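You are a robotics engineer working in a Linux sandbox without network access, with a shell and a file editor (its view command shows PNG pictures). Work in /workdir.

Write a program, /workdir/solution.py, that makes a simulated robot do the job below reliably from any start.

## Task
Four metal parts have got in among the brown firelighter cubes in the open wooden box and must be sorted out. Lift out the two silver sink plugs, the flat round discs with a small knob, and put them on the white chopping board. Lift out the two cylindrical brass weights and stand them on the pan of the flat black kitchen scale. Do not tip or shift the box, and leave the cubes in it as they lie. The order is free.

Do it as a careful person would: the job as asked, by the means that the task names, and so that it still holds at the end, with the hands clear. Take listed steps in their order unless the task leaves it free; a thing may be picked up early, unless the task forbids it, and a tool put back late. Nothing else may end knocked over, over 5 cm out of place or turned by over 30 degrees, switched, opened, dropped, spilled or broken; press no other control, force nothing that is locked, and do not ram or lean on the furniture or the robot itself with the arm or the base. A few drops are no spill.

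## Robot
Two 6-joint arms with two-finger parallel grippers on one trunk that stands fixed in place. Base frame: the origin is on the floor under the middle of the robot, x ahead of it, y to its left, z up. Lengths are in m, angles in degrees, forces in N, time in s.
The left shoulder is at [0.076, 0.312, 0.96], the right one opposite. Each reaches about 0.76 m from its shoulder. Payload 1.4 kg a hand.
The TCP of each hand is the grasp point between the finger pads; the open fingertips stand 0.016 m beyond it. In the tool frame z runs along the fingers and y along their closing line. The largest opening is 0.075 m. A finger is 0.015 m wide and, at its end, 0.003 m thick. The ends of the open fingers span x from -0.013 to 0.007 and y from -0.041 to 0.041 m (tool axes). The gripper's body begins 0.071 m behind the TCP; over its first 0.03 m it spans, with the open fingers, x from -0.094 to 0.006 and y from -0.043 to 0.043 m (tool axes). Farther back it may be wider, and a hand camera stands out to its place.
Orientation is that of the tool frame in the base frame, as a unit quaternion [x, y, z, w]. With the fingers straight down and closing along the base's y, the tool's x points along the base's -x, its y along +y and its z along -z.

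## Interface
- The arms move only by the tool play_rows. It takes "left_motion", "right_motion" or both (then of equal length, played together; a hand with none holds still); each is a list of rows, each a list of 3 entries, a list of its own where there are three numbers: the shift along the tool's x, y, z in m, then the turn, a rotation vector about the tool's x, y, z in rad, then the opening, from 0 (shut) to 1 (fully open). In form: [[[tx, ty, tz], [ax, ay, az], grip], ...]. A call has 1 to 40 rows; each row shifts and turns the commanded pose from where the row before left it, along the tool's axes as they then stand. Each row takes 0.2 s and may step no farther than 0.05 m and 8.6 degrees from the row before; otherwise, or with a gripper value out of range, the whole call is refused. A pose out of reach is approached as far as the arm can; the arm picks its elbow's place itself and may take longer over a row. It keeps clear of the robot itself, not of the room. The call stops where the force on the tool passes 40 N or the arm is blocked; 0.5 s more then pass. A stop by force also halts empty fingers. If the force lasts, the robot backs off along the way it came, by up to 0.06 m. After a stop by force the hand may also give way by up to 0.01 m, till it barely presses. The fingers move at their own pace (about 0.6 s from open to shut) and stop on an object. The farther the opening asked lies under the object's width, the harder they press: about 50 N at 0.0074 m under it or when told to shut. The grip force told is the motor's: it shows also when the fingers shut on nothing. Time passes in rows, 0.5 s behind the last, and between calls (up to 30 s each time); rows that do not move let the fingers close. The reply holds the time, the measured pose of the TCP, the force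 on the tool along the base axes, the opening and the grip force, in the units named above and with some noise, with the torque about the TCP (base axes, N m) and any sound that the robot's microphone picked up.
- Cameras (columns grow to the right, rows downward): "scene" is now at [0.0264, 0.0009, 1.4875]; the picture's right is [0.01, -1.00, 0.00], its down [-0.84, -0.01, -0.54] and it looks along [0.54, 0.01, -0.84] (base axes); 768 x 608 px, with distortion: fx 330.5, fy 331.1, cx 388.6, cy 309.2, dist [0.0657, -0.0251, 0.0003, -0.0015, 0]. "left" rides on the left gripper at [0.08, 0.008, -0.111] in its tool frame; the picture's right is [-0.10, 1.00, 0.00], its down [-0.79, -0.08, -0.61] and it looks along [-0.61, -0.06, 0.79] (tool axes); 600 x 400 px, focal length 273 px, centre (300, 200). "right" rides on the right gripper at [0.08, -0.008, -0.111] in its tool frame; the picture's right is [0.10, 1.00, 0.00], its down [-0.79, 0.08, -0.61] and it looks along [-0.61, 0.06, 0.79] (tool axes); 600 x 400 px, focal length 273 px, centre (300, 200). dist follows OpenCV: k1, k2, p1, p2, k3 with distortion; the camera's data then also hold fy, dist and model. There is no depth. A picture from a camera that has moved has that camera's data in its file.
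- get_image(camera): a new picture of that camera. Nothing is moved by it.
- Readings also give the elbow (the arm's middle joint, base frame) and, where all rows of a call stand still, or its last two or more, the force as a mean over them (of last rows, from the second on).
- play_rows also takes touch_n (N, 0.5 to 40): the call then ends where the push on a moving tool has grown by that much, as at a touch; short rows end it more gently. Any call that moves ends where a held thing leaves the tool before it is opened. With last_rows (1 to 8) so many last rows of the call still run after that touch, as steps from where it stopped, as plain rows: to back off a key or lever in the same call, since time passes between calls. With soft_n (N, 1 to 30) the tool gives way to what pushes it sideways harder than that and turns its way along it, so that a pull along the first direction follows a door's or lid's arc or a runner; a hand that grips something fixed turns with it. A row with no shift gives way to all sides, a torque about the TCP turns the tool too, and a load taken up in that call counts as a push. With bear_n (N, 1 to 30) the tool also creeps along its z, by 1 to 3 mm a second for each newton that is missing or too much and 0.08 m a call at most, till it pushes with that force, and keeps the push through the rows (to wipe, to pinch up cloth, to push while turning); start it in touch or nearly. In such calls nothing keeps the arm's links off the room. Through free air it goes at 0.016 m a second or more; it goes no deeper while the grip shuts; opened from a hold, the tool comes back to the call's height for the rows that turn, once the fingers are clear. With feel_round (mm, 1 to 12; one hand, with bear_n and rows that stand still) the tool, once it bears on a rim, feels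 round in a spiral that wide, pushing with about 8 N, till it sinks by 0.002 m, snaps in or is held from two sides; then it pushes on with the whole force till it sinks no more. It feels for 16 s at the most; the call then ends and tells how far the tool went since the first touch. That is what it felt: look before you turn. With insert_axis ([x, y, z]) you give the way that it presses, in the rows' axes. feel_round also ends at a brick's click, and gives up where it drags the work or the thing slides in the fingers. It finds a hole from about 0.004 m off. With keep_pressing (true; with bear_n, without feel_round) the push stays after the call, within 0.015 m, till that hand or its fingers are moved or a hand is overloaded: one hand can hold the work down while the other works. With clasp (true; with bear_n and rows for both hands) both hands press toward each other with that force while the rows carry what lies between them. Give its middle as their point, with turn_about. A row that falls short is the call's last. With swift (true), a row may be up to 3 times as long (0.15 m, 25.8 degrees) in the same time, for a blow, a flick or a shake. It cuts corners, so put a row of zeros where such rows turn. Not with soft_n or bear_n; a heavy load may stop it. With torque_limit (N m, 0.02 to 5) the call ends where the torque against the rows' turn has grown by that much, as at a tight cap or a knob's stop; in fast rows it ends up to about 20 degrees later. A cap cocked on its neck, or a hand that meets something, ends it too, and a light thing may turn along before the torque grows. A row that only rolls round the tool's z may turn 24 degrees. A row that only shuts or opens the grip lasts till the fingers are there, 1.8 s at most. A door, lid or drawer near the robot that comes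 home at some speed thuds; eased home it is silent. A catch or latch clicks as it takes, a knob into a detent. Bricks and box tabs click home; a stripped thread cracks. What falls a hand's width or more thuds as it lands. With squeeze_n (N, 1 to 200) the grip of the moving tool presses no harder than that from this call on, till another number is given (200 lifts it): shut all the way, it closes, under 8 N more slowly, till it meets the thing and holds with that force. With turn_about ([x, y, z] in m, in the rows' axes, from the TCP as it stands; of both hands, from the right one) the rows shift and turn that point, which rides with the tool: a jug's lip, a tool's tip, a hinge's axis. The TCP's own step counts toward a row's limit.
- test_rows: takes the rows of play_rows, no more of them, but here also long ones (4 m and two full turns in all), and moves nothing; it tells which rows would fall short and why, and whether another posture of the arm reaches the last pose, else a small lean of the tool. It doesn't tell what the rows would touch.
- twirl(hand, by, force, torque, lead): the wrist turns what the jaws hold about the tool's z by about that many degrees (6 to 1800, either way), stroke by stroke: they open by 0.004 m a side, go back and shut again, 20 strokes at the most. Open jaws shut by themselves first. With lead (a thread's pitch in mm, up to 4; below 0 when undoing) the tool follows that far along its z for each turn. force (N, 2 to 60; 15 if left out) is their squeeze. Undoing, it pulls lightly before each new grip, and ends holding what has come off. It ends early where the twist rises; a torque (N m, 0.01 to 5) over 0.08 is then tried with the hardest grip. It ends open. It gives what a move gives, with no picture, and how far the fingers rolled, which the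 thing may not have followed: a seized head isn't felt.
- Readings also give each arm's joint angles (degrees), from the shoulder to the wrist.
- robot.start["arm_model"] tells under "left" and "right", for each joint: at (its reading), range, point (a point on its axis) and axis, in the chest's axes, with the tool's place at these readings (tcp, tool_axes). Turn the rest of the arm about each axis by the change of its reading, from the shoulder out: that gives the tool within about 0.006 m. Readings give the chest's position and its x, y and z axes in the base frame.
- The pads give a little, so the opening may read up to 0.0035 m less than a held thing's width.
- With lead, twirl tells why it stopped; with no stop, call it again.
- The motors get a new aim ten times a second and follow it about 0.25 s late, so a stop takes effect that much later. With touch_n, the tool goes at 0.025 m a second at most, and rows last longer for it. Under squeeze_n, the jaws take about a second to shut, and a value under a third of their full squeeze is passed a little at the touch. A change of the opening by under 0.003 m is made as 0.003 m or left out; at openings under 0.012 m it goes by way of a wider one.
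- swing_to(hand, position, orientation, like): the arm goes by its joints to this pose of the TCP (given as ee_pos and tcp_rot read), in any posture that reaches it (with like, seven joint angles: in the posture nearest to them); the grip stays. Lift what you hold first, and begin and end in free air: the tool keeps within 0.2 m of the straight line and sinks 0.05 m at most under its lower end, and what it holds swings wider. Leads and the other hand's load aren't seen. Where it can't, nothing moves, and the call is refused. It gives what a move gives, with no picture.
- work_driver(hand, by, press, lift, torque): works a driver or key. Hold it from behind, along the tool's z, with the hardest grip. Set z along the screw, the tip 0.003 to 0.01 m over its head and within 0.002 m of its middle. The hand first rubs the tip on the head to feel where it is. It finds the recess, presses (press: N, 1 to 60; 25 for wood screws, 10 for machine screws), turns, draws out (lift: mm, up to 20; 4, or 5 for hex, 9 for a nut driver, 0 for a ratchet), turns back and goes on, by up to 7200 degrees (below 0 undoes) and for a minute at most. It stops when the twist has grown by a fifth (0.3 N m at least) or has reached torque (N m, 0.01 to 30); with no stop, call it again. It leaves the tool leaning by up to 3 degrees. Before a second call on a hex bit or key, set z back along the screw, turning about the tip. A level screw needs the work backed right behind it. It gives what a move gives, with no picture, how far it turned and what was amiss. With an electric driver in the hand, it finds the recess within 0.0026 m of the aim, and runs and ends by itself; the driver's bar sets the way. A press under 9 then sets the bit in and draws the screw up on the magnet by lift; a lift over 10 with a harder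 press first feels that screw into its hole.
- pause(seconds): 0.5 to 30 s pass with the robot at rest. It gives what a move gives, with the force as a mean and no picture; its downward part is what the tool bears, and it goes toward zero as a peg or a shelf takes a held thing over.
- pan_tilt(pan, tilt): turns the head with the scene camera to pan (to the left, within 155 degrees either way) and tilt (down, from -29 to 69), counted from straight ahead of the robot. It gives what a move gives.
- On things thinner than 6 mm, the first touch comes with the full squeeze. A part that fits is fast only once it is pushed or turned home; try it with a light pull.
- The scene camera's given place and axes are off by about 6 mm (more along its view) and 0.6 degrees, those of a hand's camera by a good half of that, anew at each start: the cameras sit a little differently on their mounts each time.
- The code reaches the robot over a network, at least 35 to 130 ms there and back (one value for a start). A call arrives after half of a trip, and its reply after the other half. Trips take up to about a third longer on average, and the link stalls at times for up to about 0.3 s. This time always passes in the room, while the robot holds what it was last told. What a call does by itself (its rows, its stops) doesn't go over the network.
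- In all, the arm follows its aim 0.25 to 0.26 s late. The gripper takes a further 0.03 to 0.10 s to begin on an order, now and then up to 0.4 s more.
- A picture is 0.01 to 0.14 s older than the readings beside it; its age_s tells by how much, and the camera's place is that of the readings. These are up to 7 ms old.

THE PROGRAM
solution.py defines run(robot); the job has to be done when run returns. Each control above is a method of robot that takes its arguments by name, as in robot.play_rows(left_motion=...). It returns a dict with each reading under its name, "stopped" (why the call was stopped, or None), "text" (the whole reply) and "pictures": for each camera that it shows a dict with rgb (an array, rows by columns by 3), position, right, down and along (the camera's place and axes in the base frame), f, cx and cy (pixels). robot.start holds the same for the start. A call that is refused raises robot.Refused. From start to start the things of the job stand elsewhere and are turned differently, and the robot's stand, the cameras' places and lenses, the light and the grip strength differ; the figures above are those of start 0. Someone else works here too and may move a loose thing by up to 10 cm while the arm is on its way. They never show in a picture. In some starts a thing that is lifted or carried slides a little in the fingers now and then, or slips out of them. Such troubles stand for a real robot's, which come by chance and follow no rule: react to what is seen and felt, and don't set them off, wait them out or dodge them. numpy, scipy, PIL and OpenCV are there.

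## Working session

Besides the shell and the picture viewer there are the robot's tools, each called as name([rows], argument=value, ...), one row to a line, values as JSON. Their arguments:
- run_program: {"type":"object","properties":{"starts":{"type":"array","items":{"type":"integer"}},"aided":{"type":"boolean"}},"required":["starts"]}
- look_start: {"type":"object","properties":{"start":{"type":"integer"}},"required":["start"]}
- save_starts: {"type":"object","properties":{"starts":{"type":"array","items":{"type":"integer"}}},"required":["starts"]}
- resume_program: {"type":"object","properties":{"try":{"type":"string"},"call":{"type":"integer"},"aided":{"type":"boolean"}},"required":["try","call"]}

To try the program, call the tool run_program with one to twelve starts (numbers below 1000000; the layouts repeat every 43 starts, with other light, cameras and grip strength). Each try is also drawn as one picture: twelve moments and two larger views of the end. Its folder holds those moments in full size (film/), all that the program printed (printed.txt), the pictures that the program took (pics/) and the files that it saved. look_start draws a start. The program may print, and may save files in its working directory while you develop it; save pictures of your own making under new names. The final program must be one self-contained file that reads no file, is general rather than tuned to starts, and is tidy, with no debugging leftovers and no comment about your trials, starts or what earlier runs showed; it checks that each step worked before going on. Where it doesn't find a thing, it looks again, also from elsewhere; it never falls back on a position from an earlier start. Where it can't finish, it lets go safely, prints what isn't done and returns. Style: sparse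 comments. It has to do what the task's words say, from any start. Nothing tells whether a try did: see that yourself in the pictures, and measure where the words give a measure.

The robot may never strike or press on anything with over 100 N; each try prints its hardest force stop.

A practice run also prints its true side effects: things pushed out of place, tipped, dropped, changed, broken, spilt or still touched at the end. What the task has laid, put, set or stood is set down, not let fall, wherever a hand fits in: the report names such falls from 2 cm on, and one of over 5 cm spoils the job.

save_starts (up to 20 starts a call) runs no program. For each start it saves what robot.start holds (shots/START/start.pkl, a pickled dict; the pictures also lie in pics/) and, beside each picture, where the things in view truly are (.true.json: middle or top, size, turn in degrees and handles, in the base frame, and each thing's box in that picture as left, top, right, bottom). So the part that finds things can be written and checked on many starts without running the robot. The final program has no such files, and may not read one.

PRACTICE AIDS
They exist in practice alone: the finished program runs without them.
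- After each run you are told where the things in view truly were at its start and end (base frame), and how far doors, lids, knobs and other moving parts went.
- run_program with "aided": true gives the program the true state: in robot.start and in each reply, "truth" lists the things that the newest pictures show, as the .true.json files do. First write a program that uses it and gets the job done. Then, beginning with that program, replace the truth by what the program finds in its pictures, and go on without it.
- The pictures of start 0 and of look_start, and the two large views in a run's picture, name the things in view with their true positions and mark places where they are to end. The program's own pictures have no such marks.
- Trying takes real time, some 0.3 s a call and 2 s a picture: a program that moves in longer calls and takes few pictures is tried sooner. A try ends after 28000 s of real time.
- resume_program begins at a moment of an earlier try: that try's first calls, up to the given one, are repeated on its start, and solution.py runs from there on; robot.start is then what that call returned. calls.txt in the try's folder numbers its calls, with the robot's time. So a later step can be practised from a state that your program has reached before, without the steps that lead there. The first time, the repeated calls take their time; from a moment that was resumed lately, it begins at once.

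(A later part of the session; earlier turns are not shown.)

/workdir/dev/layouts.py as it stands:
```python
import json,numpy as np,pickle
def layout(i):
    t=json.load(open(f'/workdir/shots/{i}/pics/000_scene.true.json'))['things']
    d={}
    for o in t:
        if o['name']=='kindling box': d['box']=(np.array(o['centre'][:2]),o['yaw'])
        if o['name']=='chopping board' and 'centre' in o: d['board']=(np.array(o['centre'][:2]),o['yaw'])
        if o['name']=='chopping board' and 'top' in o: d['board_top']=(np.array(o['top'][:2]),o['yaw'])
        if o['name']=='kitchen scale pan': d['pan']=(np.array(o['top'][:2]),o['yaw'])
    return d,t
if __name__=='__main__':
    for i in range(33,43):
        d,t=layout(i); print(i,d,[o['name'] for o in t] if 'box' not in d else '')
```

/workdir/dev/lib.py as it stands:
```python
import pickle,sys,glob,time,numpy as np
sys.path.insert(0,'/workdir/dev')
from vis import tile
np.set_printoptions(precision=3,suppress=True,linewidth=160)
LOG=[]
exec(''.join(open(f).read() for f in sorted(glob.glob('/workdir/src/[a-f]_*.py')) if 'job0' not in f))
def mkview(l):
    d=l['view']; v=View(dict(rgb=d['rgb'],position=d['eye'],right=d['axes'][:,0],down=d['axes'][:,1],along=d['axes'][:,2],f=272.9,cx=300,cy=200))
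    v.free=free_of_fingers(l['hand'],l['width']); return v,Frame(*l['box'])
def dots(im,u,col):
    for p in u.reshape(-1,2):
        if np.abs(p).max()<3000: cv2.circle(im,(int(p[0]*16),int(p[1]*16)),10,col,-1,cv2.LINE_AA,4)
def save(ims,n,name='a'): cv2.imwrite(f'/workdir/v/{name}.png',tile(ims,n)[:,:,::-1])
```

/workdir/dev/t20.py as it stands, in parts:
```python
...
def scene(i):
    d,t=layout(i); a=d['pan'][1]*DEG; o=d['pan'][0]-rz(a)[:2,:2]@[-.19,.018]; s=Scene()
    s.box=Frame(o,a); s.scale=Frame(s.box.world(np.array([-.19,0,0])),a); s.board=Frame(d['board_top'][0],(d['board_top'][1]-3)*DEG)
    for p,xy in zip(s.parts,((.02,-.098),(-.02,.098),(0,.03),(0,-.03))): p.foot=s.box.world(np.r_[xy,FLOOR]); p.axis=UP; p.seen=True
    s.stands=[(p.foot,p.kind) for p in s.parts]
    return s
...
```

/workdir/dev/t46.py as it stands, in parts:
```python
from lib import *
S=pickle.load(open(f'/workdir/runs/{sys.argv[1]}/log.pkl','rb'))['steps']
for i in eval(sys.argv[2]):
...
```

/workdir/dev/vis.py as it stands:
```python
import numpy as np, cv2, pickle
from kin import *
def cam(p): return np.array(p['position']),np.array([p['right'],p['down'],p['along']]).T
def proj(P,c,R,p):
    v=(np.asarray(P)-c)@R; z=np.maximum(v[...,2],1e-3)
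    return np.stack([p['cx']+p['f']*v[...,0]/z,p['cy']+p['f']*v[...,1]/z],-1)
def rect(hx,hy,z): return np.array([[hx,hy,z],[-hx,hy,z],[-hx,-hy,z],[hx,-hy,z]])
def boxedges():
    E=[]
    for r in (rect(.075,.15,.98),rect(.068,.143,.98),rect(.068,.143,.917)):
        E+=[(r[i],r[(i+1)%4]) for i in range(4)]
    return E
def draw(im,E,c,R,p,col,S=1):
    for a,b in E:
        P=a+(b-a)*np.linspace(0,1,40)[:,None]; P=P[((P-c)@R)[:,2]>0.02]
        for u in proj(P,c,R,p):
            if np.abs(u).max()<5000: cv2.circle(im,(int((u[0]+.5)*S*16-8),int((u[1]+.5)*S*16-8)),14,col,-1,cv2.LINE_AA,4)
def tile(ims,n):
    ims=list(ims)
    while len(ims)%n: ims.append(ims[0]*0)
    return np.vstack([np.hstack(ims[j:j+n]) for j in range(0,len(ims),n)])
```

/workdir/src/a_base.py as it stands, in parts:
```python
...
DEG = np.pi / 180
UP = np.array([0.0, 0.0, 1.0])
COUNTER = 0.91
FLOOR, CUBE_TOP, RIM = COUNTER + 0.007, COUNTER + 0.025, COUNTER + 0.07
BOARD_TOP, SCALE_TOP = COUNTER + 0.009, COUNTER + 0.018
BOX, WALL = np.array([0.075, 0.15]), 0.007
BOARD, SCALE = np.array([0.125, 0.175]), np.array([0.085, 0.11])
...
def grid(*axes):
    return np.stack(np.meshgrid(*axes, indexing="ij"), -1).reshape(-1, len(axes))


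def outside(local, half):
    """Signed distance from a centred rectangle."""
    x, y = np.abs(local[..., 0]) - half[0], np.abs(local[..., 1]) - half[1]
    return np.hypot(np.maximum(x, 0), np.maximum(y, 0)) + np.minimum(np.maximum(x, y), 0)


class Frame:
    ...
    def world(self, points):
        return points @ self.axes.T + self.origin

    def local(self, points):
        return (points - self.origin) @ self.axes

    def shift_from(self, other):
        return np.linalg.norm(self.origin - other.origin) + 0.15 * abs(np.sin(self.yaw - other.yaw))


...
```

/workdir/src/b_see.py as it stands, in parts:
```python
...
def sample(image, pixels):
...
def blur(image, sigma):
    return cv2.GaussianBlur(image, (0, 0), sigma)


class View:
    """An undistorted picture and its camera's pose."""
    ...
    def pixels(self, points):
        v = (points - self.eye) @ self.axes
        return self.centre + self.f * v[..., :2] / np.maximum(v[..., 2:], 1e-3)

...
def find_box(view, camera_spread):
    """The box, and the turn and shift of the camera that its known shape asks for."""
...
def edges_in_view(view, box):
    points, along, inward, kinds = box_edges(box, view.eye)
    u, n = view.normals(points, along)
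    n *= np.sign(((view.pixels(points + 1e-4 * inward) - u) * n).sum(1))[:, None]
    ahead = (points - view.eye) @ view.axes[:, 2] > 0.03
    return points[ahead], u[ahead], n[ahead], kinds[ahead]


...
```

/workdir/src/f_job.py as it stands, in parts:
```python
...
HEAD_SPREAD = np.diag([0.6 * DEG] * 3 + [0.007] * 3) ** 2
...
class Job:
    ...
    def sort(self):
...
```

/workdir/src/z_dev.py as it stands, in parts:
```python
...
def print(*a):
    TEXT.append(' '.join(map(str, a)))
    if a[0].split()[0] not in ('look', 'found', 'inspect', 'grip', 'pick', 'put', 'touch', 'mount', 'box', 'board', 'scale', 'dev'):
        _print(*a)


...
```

run_program(starts=[25,49,53,54,57,58,59,60])

```text
start 25: the program ran to its end; ended at 723 s after 468 calls; force stops 0; side effects: none; picture: runs/029_start25/film.png
truly, at the start (base frame, m): plug middle [0.661, 0.138, 0.93], turned 45.0 degrees; chopping board top [0.505, -0.28, 0.919], turned -135.0 degrees; plug middle [0.551, -0.029, 0.93], turned 45.0 degrees; two hundred gram weight middle [0.585, 0.033, 0.94], turned 45.0 degrees; kitchen scale pan top [0.728, -0.093, 0.928], turned 135.0 degrees; hundred gram weight middle [0.627, 0.076, 0.935], turned 45.0 degrees; chopping board middle [0.505, -0.28, 0.914], turned -138.0 degrees; firelighter cube middle [0.553, 0.065, 0.926], turned 45.0 degrees; kindling box middle [0.606, 0.054, 0.945], turned 135.0 degrees; island chest top drawer middle [0.561, -0.16, 0.785], slid to 0.0 (shut 0.0, open 0.44); firelighter cube middle [0.659, 0.044, 0.926], turned 45.0 degrees; firelighter cube middle [0.709, 0.093, 0.926], turned 45.0 degrees; island chest second drawer middle [0.561, -0.16, 0.655], slid to 0.0 (shut 0.0, open 0.44)
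truly, at the end (base frame, m): plug middle [0.476, -0.166, 0.932], turned 19.0 degrees; chopping board top [0.505, -0.28, 0.919], turned -136.0 degrees; plug middle [0.468, -0.313, 0.932], turned 0.0 degrees; two hundred gram weight middle [0.689, -0.091, 0.951], turned 39.0 degrees; hundred gram weight middle [0.71, -0.134, 0.946], turned 51.0 degrees; chopping board middle [0.505, -0.28, 0.914], turned -139.0 degrees
truly, parts that move: island chest top drawer slides from 0 (shut) to 440 (open) mm: 0 at the start, 0 to 0 on the way, 0 at the end; island chest second drawer slides from 0 (shut) to 440 (open) mm: 0 at the start, 0 to 0 on the way, 0 at the end; kitchen scale tare button slides from 0 (shut) to 2 (open) mm: -0 at the start, -0 to -0 on the way, -0 at the end; island chest third drawer slides from 0 (shut) to 440 (open) mm: 0 at the start, 0 to 0 on the way, 0 at the end
The plug has to be tried again: the left arm stopped: stopped in row 3 (left hand): the held thing left the tool; the commanded pose is now the measured one.

start 49: the program ran to its end; ended at 565 s after 429 calls; force stops 0; side effects: none; picture: runs/029_start49/film.png
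truly, at the start (base frame, m): plug middle [0.52, 0.21, 0.93], turned 90.0 degrees; chopping board top [0.682, -0.185, 0.919], turned 96.0 degrees; plug middle [0.56, 0.014, 0.93], turned 90.0 degrees; two hundred gram weight middle [0.54, 0.082, 0.94], turned 90.0 degrees; kitchen scale pan top [0.73, 0.094, 0.928], turned -180.0 degrees; hundred gram weight middle [0.54, 0.142, 0.935], turned 90.0 degrees; firelighter cube middle [0.585, 0.212, 0.926], turned 90.0 degrees; kindling box middle [0.54, 0.112, 0.945], turned -180.0 degrees; firelighter cube middle [0.585, 0.142, 0.926], turned 90.0 degrees; kitchen scale tare button middle [0.675, 0.198, 0.929], slid to -0.0 (shut 0.0, open 0.002); chopping board middle [0.682, -0.185, 0.914], turned 93.0 degrees; island chest top drawer middle [0.66, -0.066, 0.785], slid to 0.0 (shut 0.0, open 0.44)
truly, at the end (base frame, m): plug middle [0.582, -0.243, 0.932], turned 82.0 degrees; chopping board top [0.682, -0.185, 0.919], turned 96.0 degrees; plug middle [0.569, -0.133, 0.932], turned 82.0 degrees; two hundred gram weight middle [0.686, 0.062, 0.951], turned 78.0 degrees; kitchen scale pan top [0.73, 0.094, 0.928], turned -180.0 degrees; hundred gram weight middle [0.687, 0.121, 0.946], turned 84.0 degrees; firelighter cube middle [0.585, 0.212, 0.926], turned 90.0 degrees; kindling box middle [0.54, 0.112, 0.945], turned -180.0 degrees
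truly, parts that move: kitchen scale tare button slides from 0 (shut) to 2 (open) mm: -0 at the start, -0 to -0 on the way, -0 at the end; island chest top drawer slides from 0 (shut) to 440 (open) mm: 0 at the start, 0 to 0 on the way, 0 at the end; island chest second drawer slides from 0 (shut) to 440 (open) mm: 0 at the start, 0 to 0 on the way, 0 at the end
The plug has to be tried again: it is not in the fingers.

start 53: the program ran to its end; ended at 395 s after 292 calls; force stops 0; side effects: none; picture: runs/029_start53/film.png
truly, at the start (base frame, m): plug middle [0.47, 0.271, 0.93], turned 90.0 degrees; chopping board top [0.648, -0.147, 0.919], turned -85.0 degrees; plug middle [0.51, 0.075, 0.93], turned 90.0 degrees; two hundred gram weight middle [0.49, 0.143, 0.94], turned 90.0 degrees; kitchen scale pan top [0.68, 0.155, 0.928], turned 180.0 degrees; hundred gram weight middle [0.49, 0.203, 0.935], turned 90.0 degrees; firelighter cube middle [0.535, 0.273, 0.926], turned 90.0 degrees; chopping board middle [0.648, -0.147, 0.914], turned -88.0 degrees; kindling box middle [0.49, 0.173, 0.945], turned -180.0 degrees; firelighter cube middle [0.535, 0.203, 0.926], turned 90.0 degrees; kitchen scale tare button middle [0.625, 0.259, 0.929], slid to -0.0 (shut 0.0, open 0.002)
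truly, at the end (base frame, m): plug middle [0.52, -0.207, 0.932], turned 38.0 degrees; chopping board top [0.648, -0.147, 0.919], turned -85.0 degrees; plug middle [0.538, -0.097, 0.932], turned 77.0 degrees; two hundred gram weight middle [0.65, 0.123, 0.951], turned 78.0 degrees; kitchen scale pan top [0.68, 0.155, 0.928], turned -180.0 degrees; hundred gram weight middle [0.651, 0.182, 0.946], turned 91.0 degrees; firelighter cube middle [0.535, 0.273, 0.926], turned 90.0 degrees; kindling box middle [0.49, 0.173, 0.945], turned 180.0 degrees; firelighter cube middle [0.535, 0.203, 0.926], turned 90.0 degrees; kitchen scale tare button middle [0.625, 0.259, 0.929], slid to -0.0 (shut 0.0, open 0.002)
truly, parts that move: kitchen scale tare button slides from 0 (shut) to 2 (open) mm: -0 at the start, -0 to -0 on the way, -0 at the end; island chest top drawer slides from 0 (shut) to 440 (open) mm: 0 at the start, 0 to 0 on the way, 0 at the end; island chest second drawer slides from 0 (shut) to 440 (open) mm: 0 at the start, 0 to 0 on the way, 0 at the end; island chest third drawer slides from 0 (shut) to 440 (open) mm: 0 at the start, 0 to 0 on the way, 0 at the end

start 54: the program ran to its end; ended at 729 s after 459 calls; force stops 0; side effects: none; picture: runs/029_start54/film.png
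truly, at the start (base frame, m): plug middle [0.456, 0.078, 0.93], turned 90.0 degrees; chopping board top [0.661, -0.335, 0.919], turned 90.0 degrees; plug middle [0.496, -0.118, 0.93], turned 90.0 degrees; two hundred gram weight middle [0.476, -0.05, 0.94], turned 90.0 degrees; kitchen scale pan top [0.666, -0.038, 0.928], turned 180.0 degrees; hundred gram weight middle [0.476, 0.01, 0.935], turned 90.0 degrees; firelighter cube middle [0.521, 0.08, 0.926], turned 90.0 degrees; kindling box middle [0.476, -0.02, 0.945], turned -180.0 degrees; chopping board middle [0.661, -0.335, 0.914], turned 87.0 degrees; firelighter cube middle [0.521, 0.01, 0.926], turned 90.0 degrees; kitchen scale tare button middle [0.611, 0.066, 0.929], slid to -0.0 (shut 0.0, open 0.002)
truly, at the end (base frame, m): plug middle [0.456, 0.078, 0.93], turned 90.0 degrees; chopping board top [0.661, -0.335, 0.919], turned 90.0 degrees; plug middle [0.558, -0.369, 0.932], turned 92.0 degrees; two hundred gram weight middle [0.642, -0.112, 0.951], turned 80.0 degrees; kitchen scale pan top [0.666, -0.038, 0.928], turned -180.0 degrees; hundred gram weight middle [0.64, -0.048, 0.946], turned 110.0 degrees; firelighter cube middle [0.521, 0.08, 0.926], turned 90.0 degrees
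truly, parts that move: kitchen scale tare button slides from 0 (shut) to 2 (open) mm: -0 at the start, -0 to -0 on the way, -0 at the end
The box has moved.
The plug is still in the hand: something has been moved.
The large weight has to be tried again: it is no longer where it was.
The small weight has to be tried again: it is no longer where it was.
The small weight has to be tried again: it is no longer where it was.
Not done: a plug is not on the board.

start 57: the program ran to its end; ended at 398 s after 294 calls; force stops 0; side effects: none; picture: runs/029_start57/film.png
truly, at the start (base frame, m): plug middle [0.412, 0.178, 0.93], turned 90.0 degrees; chopping board top [0.714, -0.228, 0.919], turned 88.0 degrees; plug middle [0.452, -0.018, 0.93], turned 90.0 degrees; two hundred gram weight middle [0.432, 0.05, 0.94], turned 90.0 degrees; kitchen scale pan top [0.622, 0.062, 0.928], turned 180.0 degrees; hundred gram weight middle [0.432, 0.11, 0.935], turned 90.0 degrees; firelighter cube middle [0.477, 0.18, 0.926], turned 90.0 degrees; kindling box middle [0.432, 0.08, 0.945], turned -180.0 degrees; firelighter cube middle [0.477, 0.11, 0.926], turned 90.0 degrees; firelighter cube middle [0.387, 0.05, 0.926], turned 90.0 degrees; kitchen scale tare button middle [0.567, 0.166, 0.929], slid to -0.0 (shut 0.0, open 0.002); kitchen scale middle [0.622, 0.08, 0.919], turned 180.0 degrees; island chest top drawer middle [0.66, -0.166, 0.785], slid to 0.0 (shut 0.0, open 0.44); chopping board middle [0.714, -0.228, 0.914], turned 85.0 degrees; island chest second drawer middle [0.66, -0.166, 0.655], slid to 0.0 (shut 0.0, open 0.44)
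truly, at the end (base frame, m): plug middle [0.611, -0.158, 0.932], turned -3.0 degrees; chopping board top [0.714, -0.228, 0.919], turned 88.0 degrees; plug middle [0.608, -0.271, 0.932], turned 14.0 degrees; two hundred gram weight middle [0.595, 0.031, 0.951], turned 76.0 degrees; kitchen scale pan top [0.622, 0.062, 0.928], turned -180.0 degrees; hundred gram weight middle [0.594, 0.092, 0.946], turned 90.0 degrees; firelighter cube middle [0.477, 0.18, 0.926], turned 90.0 degrees; firelighter cube middle [0.477, 0.11, 0.926], turned 90.0 degrees; kindling box middle [0.432, 0.08, 0.945], turned 180.0 degrees; kitchen scale tare button middle [0.567, 0.166, 0.929], slid to -0.0 (shut 0.0, open 0.002); firelighter cube middle [0.387, 0.05, 0.926], turned 90.0 degrees
truly, parts that move: kitchen scale tare button slides from 0 (shut) to 2 (open) mm: -0 at the start, -0 to -0 on the way, -0 at the end; island chest top drawer slides from 0 (shut) to 440 (open) mm: 0 at the start, 0 to 0 on the way, 0 at the end; island chest second drawer slides from 0 (shut) to 440 (open) mm: 0 at the start, 0 to 0 on the way, 0 at the end

start 58: the program ran to its end; ended at 595 s after 427 calls; force stops 0; side effects: none; picture: runs/029_start58/film.png
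truly, at the start (base frame, m): plug middle [0.47, 0.229, 0.93], turned 90.0 degrees; chopping board top [0.664, -0.221, 0.919], turned 113.0 degrees; plug middle [0.51, 0.033, 0.93], turned 90.0 degrees; two hundred gram weight middle [0.49, 0.101, 0.94], turned 90.0 degrees; kitchen scale pan top [0.68, 0.113, 0.928], turned -180.0 degrees; hundred gram weight middle [0.49, 0.161, 0.935], turned 90.0 degrees; firelighter cube middle [0.535, 0.231, 0.926], turned 90.0 degrees; firelighter cube middle [0.445, 0.101, 0.926], turned 90.0 degrees; kindling box middle [0.49, 0.131, 0.945], turned -180.0 degrees; firelighter cube middle [0.535, 0.161, 0.926], turned 90.0 degrees; kitchen scale tare button middle [0.625, 0.217, 0.929], slid to -0.0 (shut 0.0, open 0.002); kitchen scale middle [0.68, 0.131, 0.919], turned -180.0 degrees
truly, at the end (base frame, m): plug middle [0.646, -0.166, 0.932], turned 68.0 degrees; chopping board top [0.664, -0.221, 0.919], turned 113.0 degrees; plug middle [0.614, -0.237, 0.932], turned 109.0 degrees; two hundred gram weight middle [0.638, 0.098, 0.951], turned 81.0 degrees; hundred gram weight middle [0.652, 0.142, 0.946], turned 77.0 degrees; firelighter cube middle [0.535, 0.231, 0.926], turned 90.0 degrees; kindling box middle [0.49, 0.131, 0.945], turned -180.0 degrees; firelighter cube middle [0.445, 0.101, 0.926], turned 90.0 degrees; firelighter cube middle [0.535, 0.161, 0.926], turned 90.0 degrees; kitchen scale tare button middle [0.625, 0.217, 0.929], slid to -0.0 (shut 0.0, open 0.002)
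truly, parts that move: kitchen scale tare button slides from 0 (shut) to 2 (open) mm: -0 at the start, -0 to -0 on the way, -0 at the end; island chest top drawer slides from 0 (shut) to 440 (open) mm: 0 at the start, 0 to 0 on the way, 0 at the end
The large weight has to be tried again: it is not in the fingers.

start 59: the program ran to its end; ended at 394 s after 285 calls; force stops 0; side effects: none; picture: runs/029_start59/film.png
truly, at the start (base frame, m): plug middle [0.397, 0.228, 0.93], turned 90.0 degrees; chopping board top [0.505, -0.245, 0.919], turned 99.0 degrees; plug middle [0.437, 0.032, 0.93], turned 90.0 degrees; two hundred gram weight middle [0.417, 0.1, 0.94], turned 90.0 degrees; kitchen scale pan top [0.607, 0.112, 0.928], turned 180.0 degrees; hundred gram weight middle [0.417, 0.16, 0.935], turned 90.0 degrees; firelighter cube middle [0.462, 0.23, 0.926], turned 90.0 degrees; kindling box middle [0.417, 0.13, 0.945], turned -180.0 degrees; firelighter cube middle [0.462, 0.16, 0.926], turned 90.0 degrees; firelighter cube middle [0.372, 0.1, 0.926], turned 90.0 degrees; kitchen scale tare button middle [0.552, 0.216, 0.929], slid to -0.0 (shut 0.0, open 0.002); kitchen scale middle [0.607, 0.13, 0.919], turned 180.0 degrees; chopping board middle [0.505, -0.245, 0.914], turned 96.0 degrees
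truly, at the end (base frame, m): plug middle [0.389, -0.193, 0.932], turned 26.0 degrees; chopping board top [0.505, -0.245, 0.919], turned 99.0 degrees; plug middle [0.448, -0.247, 0.932], turned 34.0 degrees; two hundred gram weight middle [0.577, 0.14, 0.951], turned 102.0 degrees; kitchen scale pan top [0.607, 0.112, 0.928], turned -180.0 degrees; hundred gram weight middle [0.573, 0.081, 0.946], turned 96.0 degrees; firelighter cube middle [0.462, 0.23, 0.926], turned 90.0 degrees; chopping board middle [0.505, -0.245, 0.914], turned 96.0 degrees; firelighter cube middle [0.462, 0.16, 0.926], turned 90.0 degrees; kindling box middle [0.417, 0.13, 0.945], turned -180.0 degrees; firelighter cube middle [0.372, 0.1, 0.926], turned 90.0 degrees; kitchen scale tare button middle [0.552, 0.216, 0.929], slid to -0.0 (shut 0.0, open 0.002)
truly, parts that move: kitchen scale tare button slides from 0 (shut) to 2 (open) mm: -0 at the start, -0 to -0 on the way, -0 at the end; island chest top drawer slides from 0 (shut) to 440 (open) mm: 0 at the start, 0 to 0 on the way, 0 at the end; island chest second drawer slides from 0 (shut) to 440 (open) mm: 0 at the start, 0 to 0 on the way, 0 at the end

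start 60: the program ran to its end; ended at 568 s after 425 calls; force stops 0; side effects: none; picture: runs/029_start60/film.png
truly, at the start (base frame, m): plug middle [0.47, 0.238, 0.93], turned 90.0 degrees; chopping board top [0.752, -0.206, 0.919], turned 5.0 degrees; plug middle [0.51, 0.042, 0.93], turned 90.0 degrees; two hundred gram weight middle [0.49, 0.11, 0.94], turned 90.0 degrees; kitchen scale pan top [0.68, 0.122, 0.928], turned 180.0 degrees; hundred gram weight middle [0.49, 0.17, 0.935], turned 90.0 degrees; firelighter cube middle [0.535, 0.24, 0.926], turned 90.0 degrees; kindling box middle [0.49, 0.14, 0.945], turned -180.0 degrees; firelighter cube middle [0.535, 0.17, 0.926], turned 90.0 degrees; kitchen scale tare button middle [0.625, 0.226, 0.929], slid to -0.0 (shut 0.0, open 0.002); kitchen scale middle [0.68, 0.14, 0.919], turned 180.0 degrees
truly, at the end (base frame, m): plug middle [0.695, -0.204, 0.932], turned 99.0 degrees; chopping board top [0.752, -0.206, 0.919], turned 5.0 degrees; plug middle [0.703, -0.306, 0.932], turned 102.0 degrees; two hundred gram weight middle [0.653, 0.089, 0.951], turned 71.0 degrees; kitchen scale pan top [0.68, 0.122, 0.928], turned -180.0 degrees; hundred gram weight middle [0.654, 0.148, 0.946], turned 85.0 degrees; firelighter cube middle [0.535, 0.24, 0.926], turned 90.0 degrees; kindling box middle [0.49, 0.14, 0.945], turned -180.0 degrees; firelighter cube middle [0.445, 0.11, 0.926], turned 90.0 degrees; firelighter cube middle [0.535, 0.17, 0.926], turned 90.0 degrees; kitchen scale tare button middle [0.625, 0.226, 0.929], slid to -0.0 (shut 0.0, open 0.002)
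truly, parts that move: kitchen scale tare button slides from 0 (shut) to 2 (open) mm: -0 at the start, -0 to -0 on the way, -0 at the end; island chest top drawer slides from 0 (shut) to 440 (open) mm: 0 at the start, 0 to 0 on the way, 0 at the end
The plug has to be tried again: it is not in the fingers.
```

```bash
cd /workdir; grep -n -B12 -A12 'box has moved' runs/029_start54/log.txt | cut -c1-130; grep '^box' runs/029_start54/log.txt | tr '\n' ';'; echo; cat runs/029_*/log.txt | grep 'dev park' | tr -d '[]' | awk '{d=sqrt($4*$4+$5*$5+$6*$6); r=sqrt($7*$7+$8*$8+$9*$9); a[int(d/2)]++; b[int(r/0.3)]++} END{for(k=0;k<20;k++) if(a[k]) printf "%dmm:%d ", k*2,a[k]; print ""; for(k=0;k<20;k++) if(b[k]) printf "%.1f:%d ", k*0.3,b[k]}'
```

```text
34-found large weight 6 0.16 [ -1.5 -34.5 917. ]
35-found fallen 0.21 [ -1.6 -33.1 920.8] [-0.05 -0.08  1.  ]
36-found small weight 6 0.1 [ -2.5  25.5 917. ]
37-found fallen 0.13 [ -5.2  24.4 920.2] [ 0.04 -0.08  1.  ]
38-mount right [ 5.9 -2.3 -7.8] 0.77
39-look right 1 0.96 182 2.7 [-0.5  0.2 -0.1] [-1.5 -0.8 -2.9]
40-found plug 1 0.27 [ 20.  -97.5 917. ]
41-pick plug right (0.018, 0.02, 0) 20 10.0 11 [1.5 1.  0. ]
42-look right 4 0.66 51 0.8 [-0.1 -0.1  0. ] [0.4 0.4 1.1]
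43-grip [ 0.2 -0.1 -0.1] 0.0196 [-0.1 -0.7 -0.1]
44-put right 20 43.8 11 [ 0.567 -0.274  0.919]
45-box 1.5 0.81
46:The box has moved.
47-board 1.5
48-scale 2.41
49-The plug is still in the hand: something has been moved.
50-put right 20 43.8 11 [ 0.565 -0.329  0.919]
51-box 1.49 0.81
52-board 1.94
53-scale 2.41
54-touch [ 1.9 -0.8 -1.1] 4.5
55-dev park right [ 0. -0. -0.] [ 0.2  0.3 -0.1]
56-box 1.49 0.81
57-board 2.45
58-scale 2.41
box 1.4 0.63;box 1.4 0.26;box 1.45 0.66;box 1.48 0.67;box 1.48 0.68;box 1.5 0.81;box 1.49 0.81;box 1.49 0.81;box 1.49 0.81;box 1.49 0.81;box 1.49 0.81;box 1.47 0.81;box 1.49 0.81;box 1.43 0.8;box 1.5 0.81;
0mm:10 2mm:44 4mm:47 6mm:10 32mm:1 
0.0:6 0.3:28 0.6:39 0.9:31 1.2:5 1.5:2 3.6:1 
```

```bash
cd /workdir; python - <<'E'
import pickle,glob,re,collections
c=collections.Counter()
for f in glob.glob('runs/029_*/replies.pkl'):
    for n,h,t in pickle.load(open(f,'rb')):
        for line in t.splitlines():
            c[re.sub(r'left|right','H',re.sub(r'-?\d+\.?\d*(e-?\d+)?','#',line))[:200]]+=1
for k,v in c.most_common(): print(v,k)
E
```

```text
5338 H_ee_pos: [#, #, #]
5338 H_tcp_rot: [#, #, #, #]
5338 H_wrist_force: [#, #, #]
5338 H_ft_torque: [#, #, #]
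5338 H_width: #
5338 H_finger_force: #
5338 H_joint angles: [#, #, #, #, #, #, #]
5338 H_elbow: [#, #, #]
2669 clock: #
2669 H joints allow a turn about the tool's z of: [#, #]
2669 chest position: [#, #, #]
2669 chest axes: [[#, #, #], [#, #, #], [#, #, #]]
2669 head pan, tilt: [#, #]
664 H_mean force: [#, #, #]
1 stopped in row # (H hand): the held thing H the tool; the commanded pose is now the measured one
1 H hand out of reach, approached as far as the arm can: row # (row #: the arm can't take that pose from this posture; short by # m and # degrees)
```

```bash
cd /workdir; grep -H -B8 'dev park' runs/029_*/log.txt | grep -B8 'park.*\[ *-\?[0-9.]* *-\?[0-9.]* *-\?[23][0-9]\.\]' | cut -c1-170; python - <<'E'
import pickle,glob
for f in glob.glob('runs/029_*/replies.pkl'):
    for n,h,t in pickle.load(open(f,'rb')):
        for line in t.splitlines():
            if 'out of reach' in line or 'stopped' in line: print(f,n,line)
E
head -33 runs/029_start54/log.txt | cut -c1-110; cat > dev/t49.py <<'E'
from lib import *
L=pickle.load(open(f'/workdir/runs/{sys.argv[1]}/log.pkl','rb'))['looks']
ims=[]
for l in [l for l in L if l['hand']=='scene'][:6]:
    d=l['view']; v=View(dict(rgb=d['rgb'],position=d['eye'],right=d['axes'][:,0],down=d['axes'][:,1],along=d['axes'][:,2],f=d['f'],cx=d['centre'][0],cy=d['centre'][1]))
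    b=find_box(v,HEAD_SPREAD*1e-4)[0]
    if not b: continue
    print(b.origin,b.yaw/DEG,v.eye)
    c=v.pixels(b.origin+RIM*UP).astype(int); o=c-[100,50]
    im=cv2.resize(d['rgb'][o[1]:o[1]+120,o[0]:o[0]+200],None,fx=4,fy=4,interpolation=cv2.INTER_CUBIC)
    _,u,n,k=edges_in_view(v,b); dots(im,(u-o+.5)*4-.5,(0,255,0)); ims.append(im)
    if len(ims)==1: ims.append(cv2.resize((v.wood[o[1]:o[1]+120,o[0]:o[0]+200,None]*[255,255,255]).astype(np.uint8),None,fx=4,fy=4))
save([ims[0],ims[1],ims[-1]],2)
E
python dev/t49.py 029_start54
```

```text
runs/029_start25/log.txt-found fallen 0.18 [ 21.9 -93.4 915.8] [-0.04 -0.01  1.  ]
runs/029_start25/log.txt-pick plug left (0.018, 0.02, 0) 36 7.8 11 [-1.  -0.5  0. ]
runs/029_start25/log.txt-look left 1 0.92 93 1.9 [-0.2 -0.   0.1] [ 0.5 -1.1  1.4]
runs/029_start25/log.txt-grip [0.7 0.2 1.3] 0.0207 [0.8 0.2 1.2]
runs/029_start25/log.txt-put left 42 39.1 11 [ 0.467 -0.158  0.919]
runs/029_start25/log.txt-board 1.62
runs/029_start25/log.txt-scale 1.11
runs/029_start25/log.txt-touch [ 3.  -5.4 14.6] 21.6
runs/029_start25/log.txt:dev park left [ -7.   9. -32.] [-2.2 -3.   0. ]
runs/029_start25/replies.pkl 271 stopped in row 3 (left hand): the held thing left the tool; the commanded pose is now the measured one
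runs/029_start25/replies.pkl 319 left hand out of reach, approached as far as the arm can: row 1 (row 1: the arm can't take that pose from this posture; short by 0.0 m and 4.0 degrees)
dev park left [-0. -2. -5.] [-0.5  1.1 -0.2]
dev park right [ 1.  2. -5.] [0.4 1.1 0.6]
box 1.4 0.63
box 1.4 0.26
board 1.89
scale 2.36
box 1.45 0.66
box 1.48 0.67
board 2.49
scale 2.4
box 1.48 0.68
board 2.49
scale 2.41
dev changes []
mount left [ 1.7  2.2 -2.9] 0.78
look left 4 0.75 193 1.8 [1.9 0.1 2.2] [-1.2 24.4  3. ]
mount left [ 1.4  1.9 -1.2] 0.73
look left 4 0.45 97 2.0 [-0.4  0.1  0. ] [-4.6  0.9 -0.5]
mount left [ 1.4  1.9 -1.2] 0.7
look left 4 0.61 126 1.3 [-0.1 -0.3  0.2] [ 1.1  3.7 -1.8]
mount left [ 1.5  1.9 -2.1] 0.7
look left 4 0.7 169 2.1 [ 0.4  0.3 -0. ] [-1.2  0.6 -2.5]
dev park left [-0. -2. -0.] [-0.5  0.4 -0.4]
mount right [ 6.1 -2.4 -7.7] 0.82
look right 4 0.96 193 2.6 [ 0.9  2.8 -0. ] [-2.  30.  -7.8]
mount right [ 5.9 -2.3 -7.8] 0.78
look right 1 0.96 187 2.6 [0.6 0.1 0.1] [-4.7  5.2  6.3]
mount right [ 5.9 -2.3 -7.8] 0.75
look right 4 0.73 180 2.1 [ 0.4 -0.   0.1] [-0.2  1.4  1.7]
found plug 6 0.17 [ 18.5 -98.5 917. ]
found fallen 0.18 [ 16.9 -98.7 918.9] [ 0.05 -0.    1.  ]
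found plug 6 0.12 [-24.5  87.5 917. ]
found fallen 0.16 [-27.1  87.6 922.9] [0.07 0.01 1.  ]
box 1.48 0.68
[0.479 0.025 0.   ] 0.7882177415722703 [ 0.035 -0.029  1.501]
box 1.48 0.68
[0.479 0.025 0.   ] 0.8181030910929596 [ 0.035 -0.029  1.501]
box 1.5 0.81
[ 0.48  -0.021  0.   ] 0.7229179144392239 [ 0.035 -0.029  1.501]
box 1.49 0.81
[ 0.48  -0.021  0.   ] 0.7419773357429438 [ 0.035 -0.029  1.501]
box 1.49 0.81
[ 0.48  -0.021  0.   ] 0.7383699318038691 [ 0.035 -0.029  1.501]
box 1.49 0.81
[ 0.48  -0.021  0.   ] 0.7323060174545584 [ 0.035 -0.029  1.501]
```

View /workdir/v/a.png

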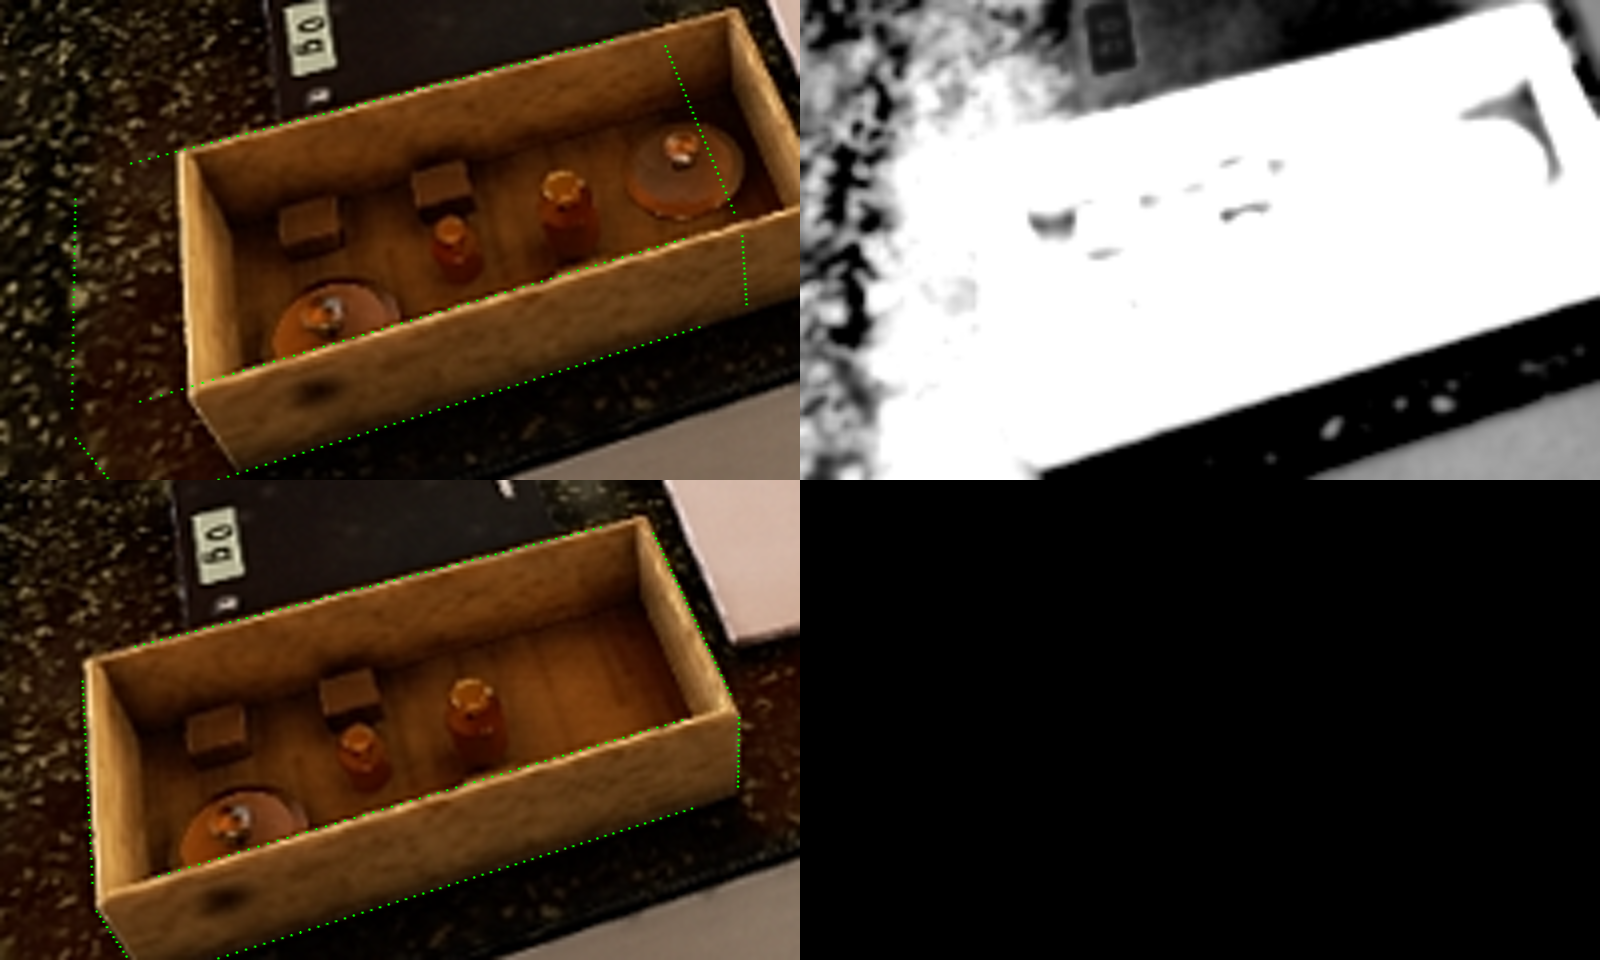

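save_starts(starts=[100,101,102,103,104,105,106,107,108,109,110,111,112,113,114,115,116,117,118,119])

```text
shots/100: start.pkl, pics/000_scene.true.json, pics/000_right.true.json, pics/000_left.true.json
shots/101: start.pkl, pics/000_scene.true.json, pics/000_right.true.json, pics/000_left.true.json
shots/102: start.pkl, pics/000_scene.true.json, pics/000_right.true.json, pics/000_left.true.json
shots/103: start.pkl, pics/000_scene.true.json, pics/000_right.true.json, pics/000_left.true.json
shots/104: start.pkl, pics/000_scene.true.json, pics/000_right.true.json, pics/000_left.true.json
shots/105: start.pkl, pics/000_scene.true.json, pics/000_right.true.json, pics/000_left.true.json
shots/106: start.pkl, pics/000_scene.true.json, pics/000_right.true.json, pics/000_left.true.json
shots/107: start.pkl, pics/000_scene.true.json, pics/000_right.true.json, pics/000_left.true.json
shots/108: start.pkl, pics/000_scene.true.json, pics/000_right.true.json, pics/000_left.true.json
shots/109: start.pkl, pics/000_scene.true.json, pics/000_right.true.json, pics/000_left.true.json
shots/110: start.pkl, pics/000_scene.true.json, pics/000_right.true.json, pics/000_left.true.json
shots/111: start.pkl, pics/000_scene.true.json, pics/000_right.true.json, pics/000_left.true.json
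shots/112: start.pkl, pics/000_scene.true.json, pics/000_right.true.json, pics/000_left.true.json
shots/113: start.pkl, pics/000_scene.true.json, pics/000_right.true.json, pics/000_left.true.json
shots/114: start.pkl, pics/000_scene.true.json, pics/000_right.true.json, pics/000_left.true.json
shots/115: start.pkl, pics/000_scene.true.json, pics/000_right.true.json, pics/000_left.true.json
shots/116: start.pkl, pics/000_scene.true.json, pics/000_right.true.json, pics/000_left.true.json
shots/117: start.pkl, pics/000_scene.true.json, pics/000_right.true.json, pics/000_left.true.json
shots/118: start.pkl, pics/000_scene.true.json, pics/000_right.true.json, pics/000_left.true.json
shots/119: start.pkl, pics/000_scene.true.json, pics/000_right.true.json, pics/000_left.true.json
```

save_starts(starts=[120,121,122,123,124,125,126,127,128,129,130,131,132,133,134,135,136,137,138,139])

```text
shots/120: start.pkl, pics/000_scene.true.json, pics/000_right.true.json, pics/000_left.true.json
shots/121: start.pkl, pics/000_scene.true.json, pics/000_right.true.json, pics/000_left.true.json
shots/122: start.pkl, pics/000_scene.true.json, pics/000_right.true.json, pics/000_left.true.json
shots/123: start.pkl, pics/000_scene.true.json, pics/000_right.true.json, pics/000_left.true.json
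shots/124: start.pkl, pics/000_scene.true.json, pics/000_right.true.json, pics/000_left.true.json
shots/125: start.pkl, pics/000_scene.true.json, pics/000_right.true.json, pics/000_left.true.json
shots/126: start.pkl, pics/000_scene.true.json, pics/000_right.true.json, pics/000_left.true.json
shots/127: start.pkl, pics/000_scene.true.json, pics/000_right.true.json, pics/000_left.true.json
shots/128: start.pkl, pics/000_scene.true.json, pics/000_right.true.json, pics/000_left.true.json
shots/129: start.pkl, pics/000_scene.true.json, pics/000_right.true.json, pics/000_left.true.json
shots/130: start.pkl, pics/000_scene.true.json, pics/000_right.true.json, pics/000_left.true.json
shots/131: start.pkl, pics/000_scene.true.json, pics/000_right.true.json, pics/000_left.true.json
shots/132: start.pkl, pics/000_scene.true.json, pics/000_right.true.json, pics/000_left.true.json
shots/133: start.pkl, pics/000_scene.true.json, pics/000_right.true.json, pics/000_left.true.json
shots/134: start.pkl, pics/000_scene.true.json, pics/000_right.true.json, pics/000_left.true.json
shots/135: start.pkl, pics/000_scene.true.json, pics/000_right.true.json, pics/000_left.true.json
shots/136: start.pkl, pics/000_scene.true.json, pics/000_right.true.json, pics/000_left.true.json
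shots/137: start.pkl, pics/000_scene.true.json, pics/000_right.true.json, pics/000_left.true.json
shots/138: start.pkl, pics/000_scene.true.json, pics/000_right.true.json, pics/000_left.true.json
shots/139: start.pkl, pics/000_scene.true.json, pics/000_right.true.json, pics/000_left.true.json
```

```bash
cd /workdir; ls runs/029_start54/pics | head -12; cat runs/029_start54/pics/*scene.json | head -c 700; ls shots/100 shots/100/pics
```

```text
000_left.json
000_left.png
000_right.json
000_right.png
000_scene.json
000_scene.png
007_scene.json
007_scene.png
009_scene.json
009_scene.png
010_scene.json
010_scene.png
{"position": [0.0264, -0.0079, 1.4879], "right": [-0.1089, -0.9941, 0.0], "down": [-0.8364, 0.0916, -0.5404], "along": [0.5372, -0.0589, -0.8414], "f": 333.5, "cx": 388.6, "cy": 309.2, "fy": 334.1, "dist": [0.0657, -0.0251, 0.0003, -0.0015, 0], "model": "radial", "age_s": 0.028}{"position": [0.0366, -0.0044, 1.5005], "right": [-0.0529, -0.9986, 0.0], "down": [-0.7424, 0.0394, -0.6688], "along": [0.6679, -0.0354, -0.7434], "f": 333.5, "cx": 388.6, "cy": 309.2, "fy": 334.1, "dist": [0.0657, -0.0251, 0.0003, -0.0015, 0], "model": "radial", "age_s": 0.055}{"position": [0.0344, -0.0291, 1.505], "right": [-0.3409, -0.9401, 0.0], "down": [-0.6638, 0.2407, -0.7082], "along": [0.6658, -0.2414, -0.706shots/100:
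pics
start.pkl

shots/100/pics:
000_left.json
000_left.png
000_left.true.json
000_right.json
000_right.png
000_right.true.json
000_scene.json
000_scene.png
000_scene.true.json
```

```bash
cd /workdir/dev; cat > hb.py <<'E'
from t20 import *
import json,os,re
def pic(f):
    d=json.load(open(f[:-3]+'json')); d['rgb']=cv2.imread(f)[:,:,::-1]; return d
def heads():
    out={}
    for d in sorted(glob.glob('/workdir/runs/02[0-79]_*')+glob.glob('/workdir/runs/03*')):
        f=sorted(glob.glob(d+'/pics/*scene.png'))
        if len(f)>1: out[int(d.split('start')[1])]=f[1]
    for i in range(140):
        f=f'/workdir/shots/{i}/pics/000_scene.png'
        if i not in out and os.path.exists(f): out[i]=f
    return dict(sorted(out.items()))
if __name__=='__main__':
  rows=[]
  for i,f in heads().items():
    s=scene(i%43); v=View(pic(f)); im=blur(v.rgb,0.8)
    def col(P): return sample(im,v.pixels(P))
    wall=col(s.box.world(grid([BOX[0]-WALL if abs(s.box.yaw)<1 else -BOX[0]+WALL],np.linspace(-.12,.12,20),[.955])))
    g=grid(np.arange(-.12,.12,.01),np.arange(-.24,.24,.01),[COUNTER]); g=s.box.world(g); g=g[(outside(s.box.local(g),BOX)>.04)&(outside(s.scale.local(g),SCALE)>.01)&(outside(s.board.local(g),BOARD)>.02)]
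    gr=col(g); gr=gr[gr[:,0]-gr[:,2]>=np.percentile(gr[:,0]-gr[:,2],70)]
    rows.append((i,np.median(wall,0),np.median(gr,0),np.median(col(s.board.world(grid([-.08,0,.08],[-.1,0,.1],[BOARD_TOP]))),0)))
  rows.sort(key=lambda r:(r[3][0]+1)/(r[3][2]+1))
  for r in rows[:8]+rows[8:-14:8]+rows[-14:]: print(r[0],*(x.round().astype(int) for x in r[1:]))
  print(len(rows))
E
python hb.py
```

```text
125 [79 46 12] [73 53 31] [193 198 205]
109 [75 44 14] [37 32 16] [185 177 182]
27 [98 55 18] [58 41 16] [214 204 209]
132 [106  61  24] [40 30 17] [208 196 200]
35 [109  68  27] [51 40 19] [207 196 198]
116 [129  78  30] [52 42 22] [235 226 225]
102 [76 41 14] [49 36 16] [202 187 193]
29 [137  81  36] [53 46 27] [218 205 208]
117 [132  79  33] [65 52 29] [203 192 194]
47 [115  68  24] [50 32 13] [210 198 195]
2 [119  70  25] [65 54 25] [212 198 192]
126 [136  76  26] [94 74 35] [243 222 215]
17 [98 53 16] [44 29 10] [212 191 184]
3 [97 55 18] [43 32 14] [194 174 166]
6 [102  56  16] [69 36 10] [217 196 183]
26 [89 46 13] [46 36 17] [199 173 166]
136 [95 50 15] [48 26 10] [194 165 159]
54 [64 28  4] [59 36 12] [216 188 173]
100 [86 39  8] [120  91  46] [193 165 152]
58 [124  66  18] [49 28 11] [215 187 169]
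138 [134  66  16] [74 40 16] [242 210 189]
128 [103  52  13] [65 29  8] [213 181 166]
134 [105  51  12] [59 34 13] [203 172 157]
28 [107  56  17] [71 47 20] [213 180 165]
4 [124  66  22] [50 28 10] [211 178 163]
112 [94 50 13] [41 31 13] [196 167 151]
15 [108  56  15] [51 36 16] [203 170 153]
105 [113  58  16] [169 110  51] [199 168 149]
1 [115  56  15] [117  73  41] [235 192 171]
44 [88 42  8] [94 53 25] [209 177 152]
13 [101  48  10] [60 32  9] [209 173 149]
16 [113  51  11] [59 28  8] [209 155 127]
99
```

```bash
cd /workdir/dev; cat > hb2.py <<'E'
from hb import *
import lib,t20
G=find_box.__globals__; G['print']=lambda *a:None
def wood(v,mode):
    r,g,b=cv2.split(blur(v.rgb,0.8))
    w=np.clip((r-b-10)/(0.25*r+12),0,1)*np.clip((r-g)/(0.08*r+3),0,1)
    if mode==0: return w
    ref=np.percentile(np.r_[(r-b)[w>0.9],40],90)
    if mode==1: return (w*np.clip((r-b)/(0.8*ref),0,1)).astype(np.float32)
    if mode==2: return (np.clip(((r-b)/(r+20)-0.1)/0.35,0,1)*np.clip((r-g)/(0.08*r+3),0,1)*np.clip((r-b)/(0.8*ref),0,1)).astype(np.float32)
    if mode==3: return (np.clip(((r-b)/(r+20)-0.1)/0.35,0,1)*np.clip((r-g)/(0.08*r+3),0,1)*np.clip((r-b)/90,0,1)).astype(np.float32)
if __name__=='__main__':
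  H=heads(); keys=[i for i in H if 'runs' in H[i]]
  for mode in map(int,sys.argv[1].split(',')):
   for gain in eval(sys.argv[2]):
    out=[];bad=[];vals=[]
    for i in keys:
        p=pic(H[i]); p['rgb']=(p['rgb']*np.array(gain)).clip(0,255); v=View(p); v.wood=wood(v,mode); s=scene(i%43)
        log=[]; G['print']=lambda *a:log.append(a)
        b=find_box(v,HEAD_SPREAD)[0]
        e=b.shift_from(s.box) if b else 9
        out.append(b.score if b else 0); vals.append(log[0][1] if log else 0)
        if e>0.022: bad.append((i,round(e*1000),round(out[-1],2)))
    print(mode,gain,len(keys),'share',np.sort(out)[[0,1,2,4,8,len(out)//2]].round(2),'value',np.sort(vals)[[0,1,-1]],bad,flush=True)
E
(timeout 560 python hb2.py 0,2 '[(1,1,1),(1.1,.95,.8)]' > /tmp/a.txt &  timeout 560 python hb2.py 1,3 '[(1,1,1),(1.1,.95,.8)]' > /tmp/b.txt; wait); cat /tmp/a.txt /tmp/b.txt
```

```text
0 (1, 1, 1) 33 share [0.   0.74 0.76 0.87 0.9  0.97] value [1.36 1.4  1.74] [(54, 9000, 0)]
0 (1.1, 0.95, 0.8) 33 share [0.   0.   0.   0.72 0.82 0.87] value [1.25 1.26 1.62] [(22, 9000, 0), (50, 9000, 0), (54, 9000, 0)]
2 (1, 1, 1) 33 share [0.77 0.94 0.98 1.   1.   1.  ] value [1.1  1.14 1.42] []
2 (1.1, 0.95, 0.8) 33 share [0.   0.79 0.95 0.99 1.   1.  ] value [1.15 1.23 1.53] [(16, 9000, 0)]
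1 (1, 1, 1) 33 share [0.78 0.94 0.98 1.   1.   1.  ] value [1.09 1.17 1.44] []
1 (1.1, 0.95, 0.8) 33 share [0. 0. 0. 0. 0. 1.] value [1.21 1.28 1.64] [(15, 9000, 0), (16, 9000, 0), (17, 9000, 0), (44, 9000, 0), (46, 9000, 0), (50, 9000, 0), (52, 9000, 0), (54, 9000, 0), (60, 9000, 0)]
3 (1, 1, 1) 33 share [0.   0.   0.   0.94 1.   1.  ] value [0.   0.   1.32] [(8, 9000, 0), (52, 9000, 0), (54, 9000, 0)]
3 (1.1, 0.95, 0.8) 33 share [0.   0.   0.   0.   0.99 1.  ] value [0.   1.   1.39] [(15, 9000, 0), (16, 9000, 0), (44, 9000, 0), (52, 9000, 0), (54, 9000, 0)]
```

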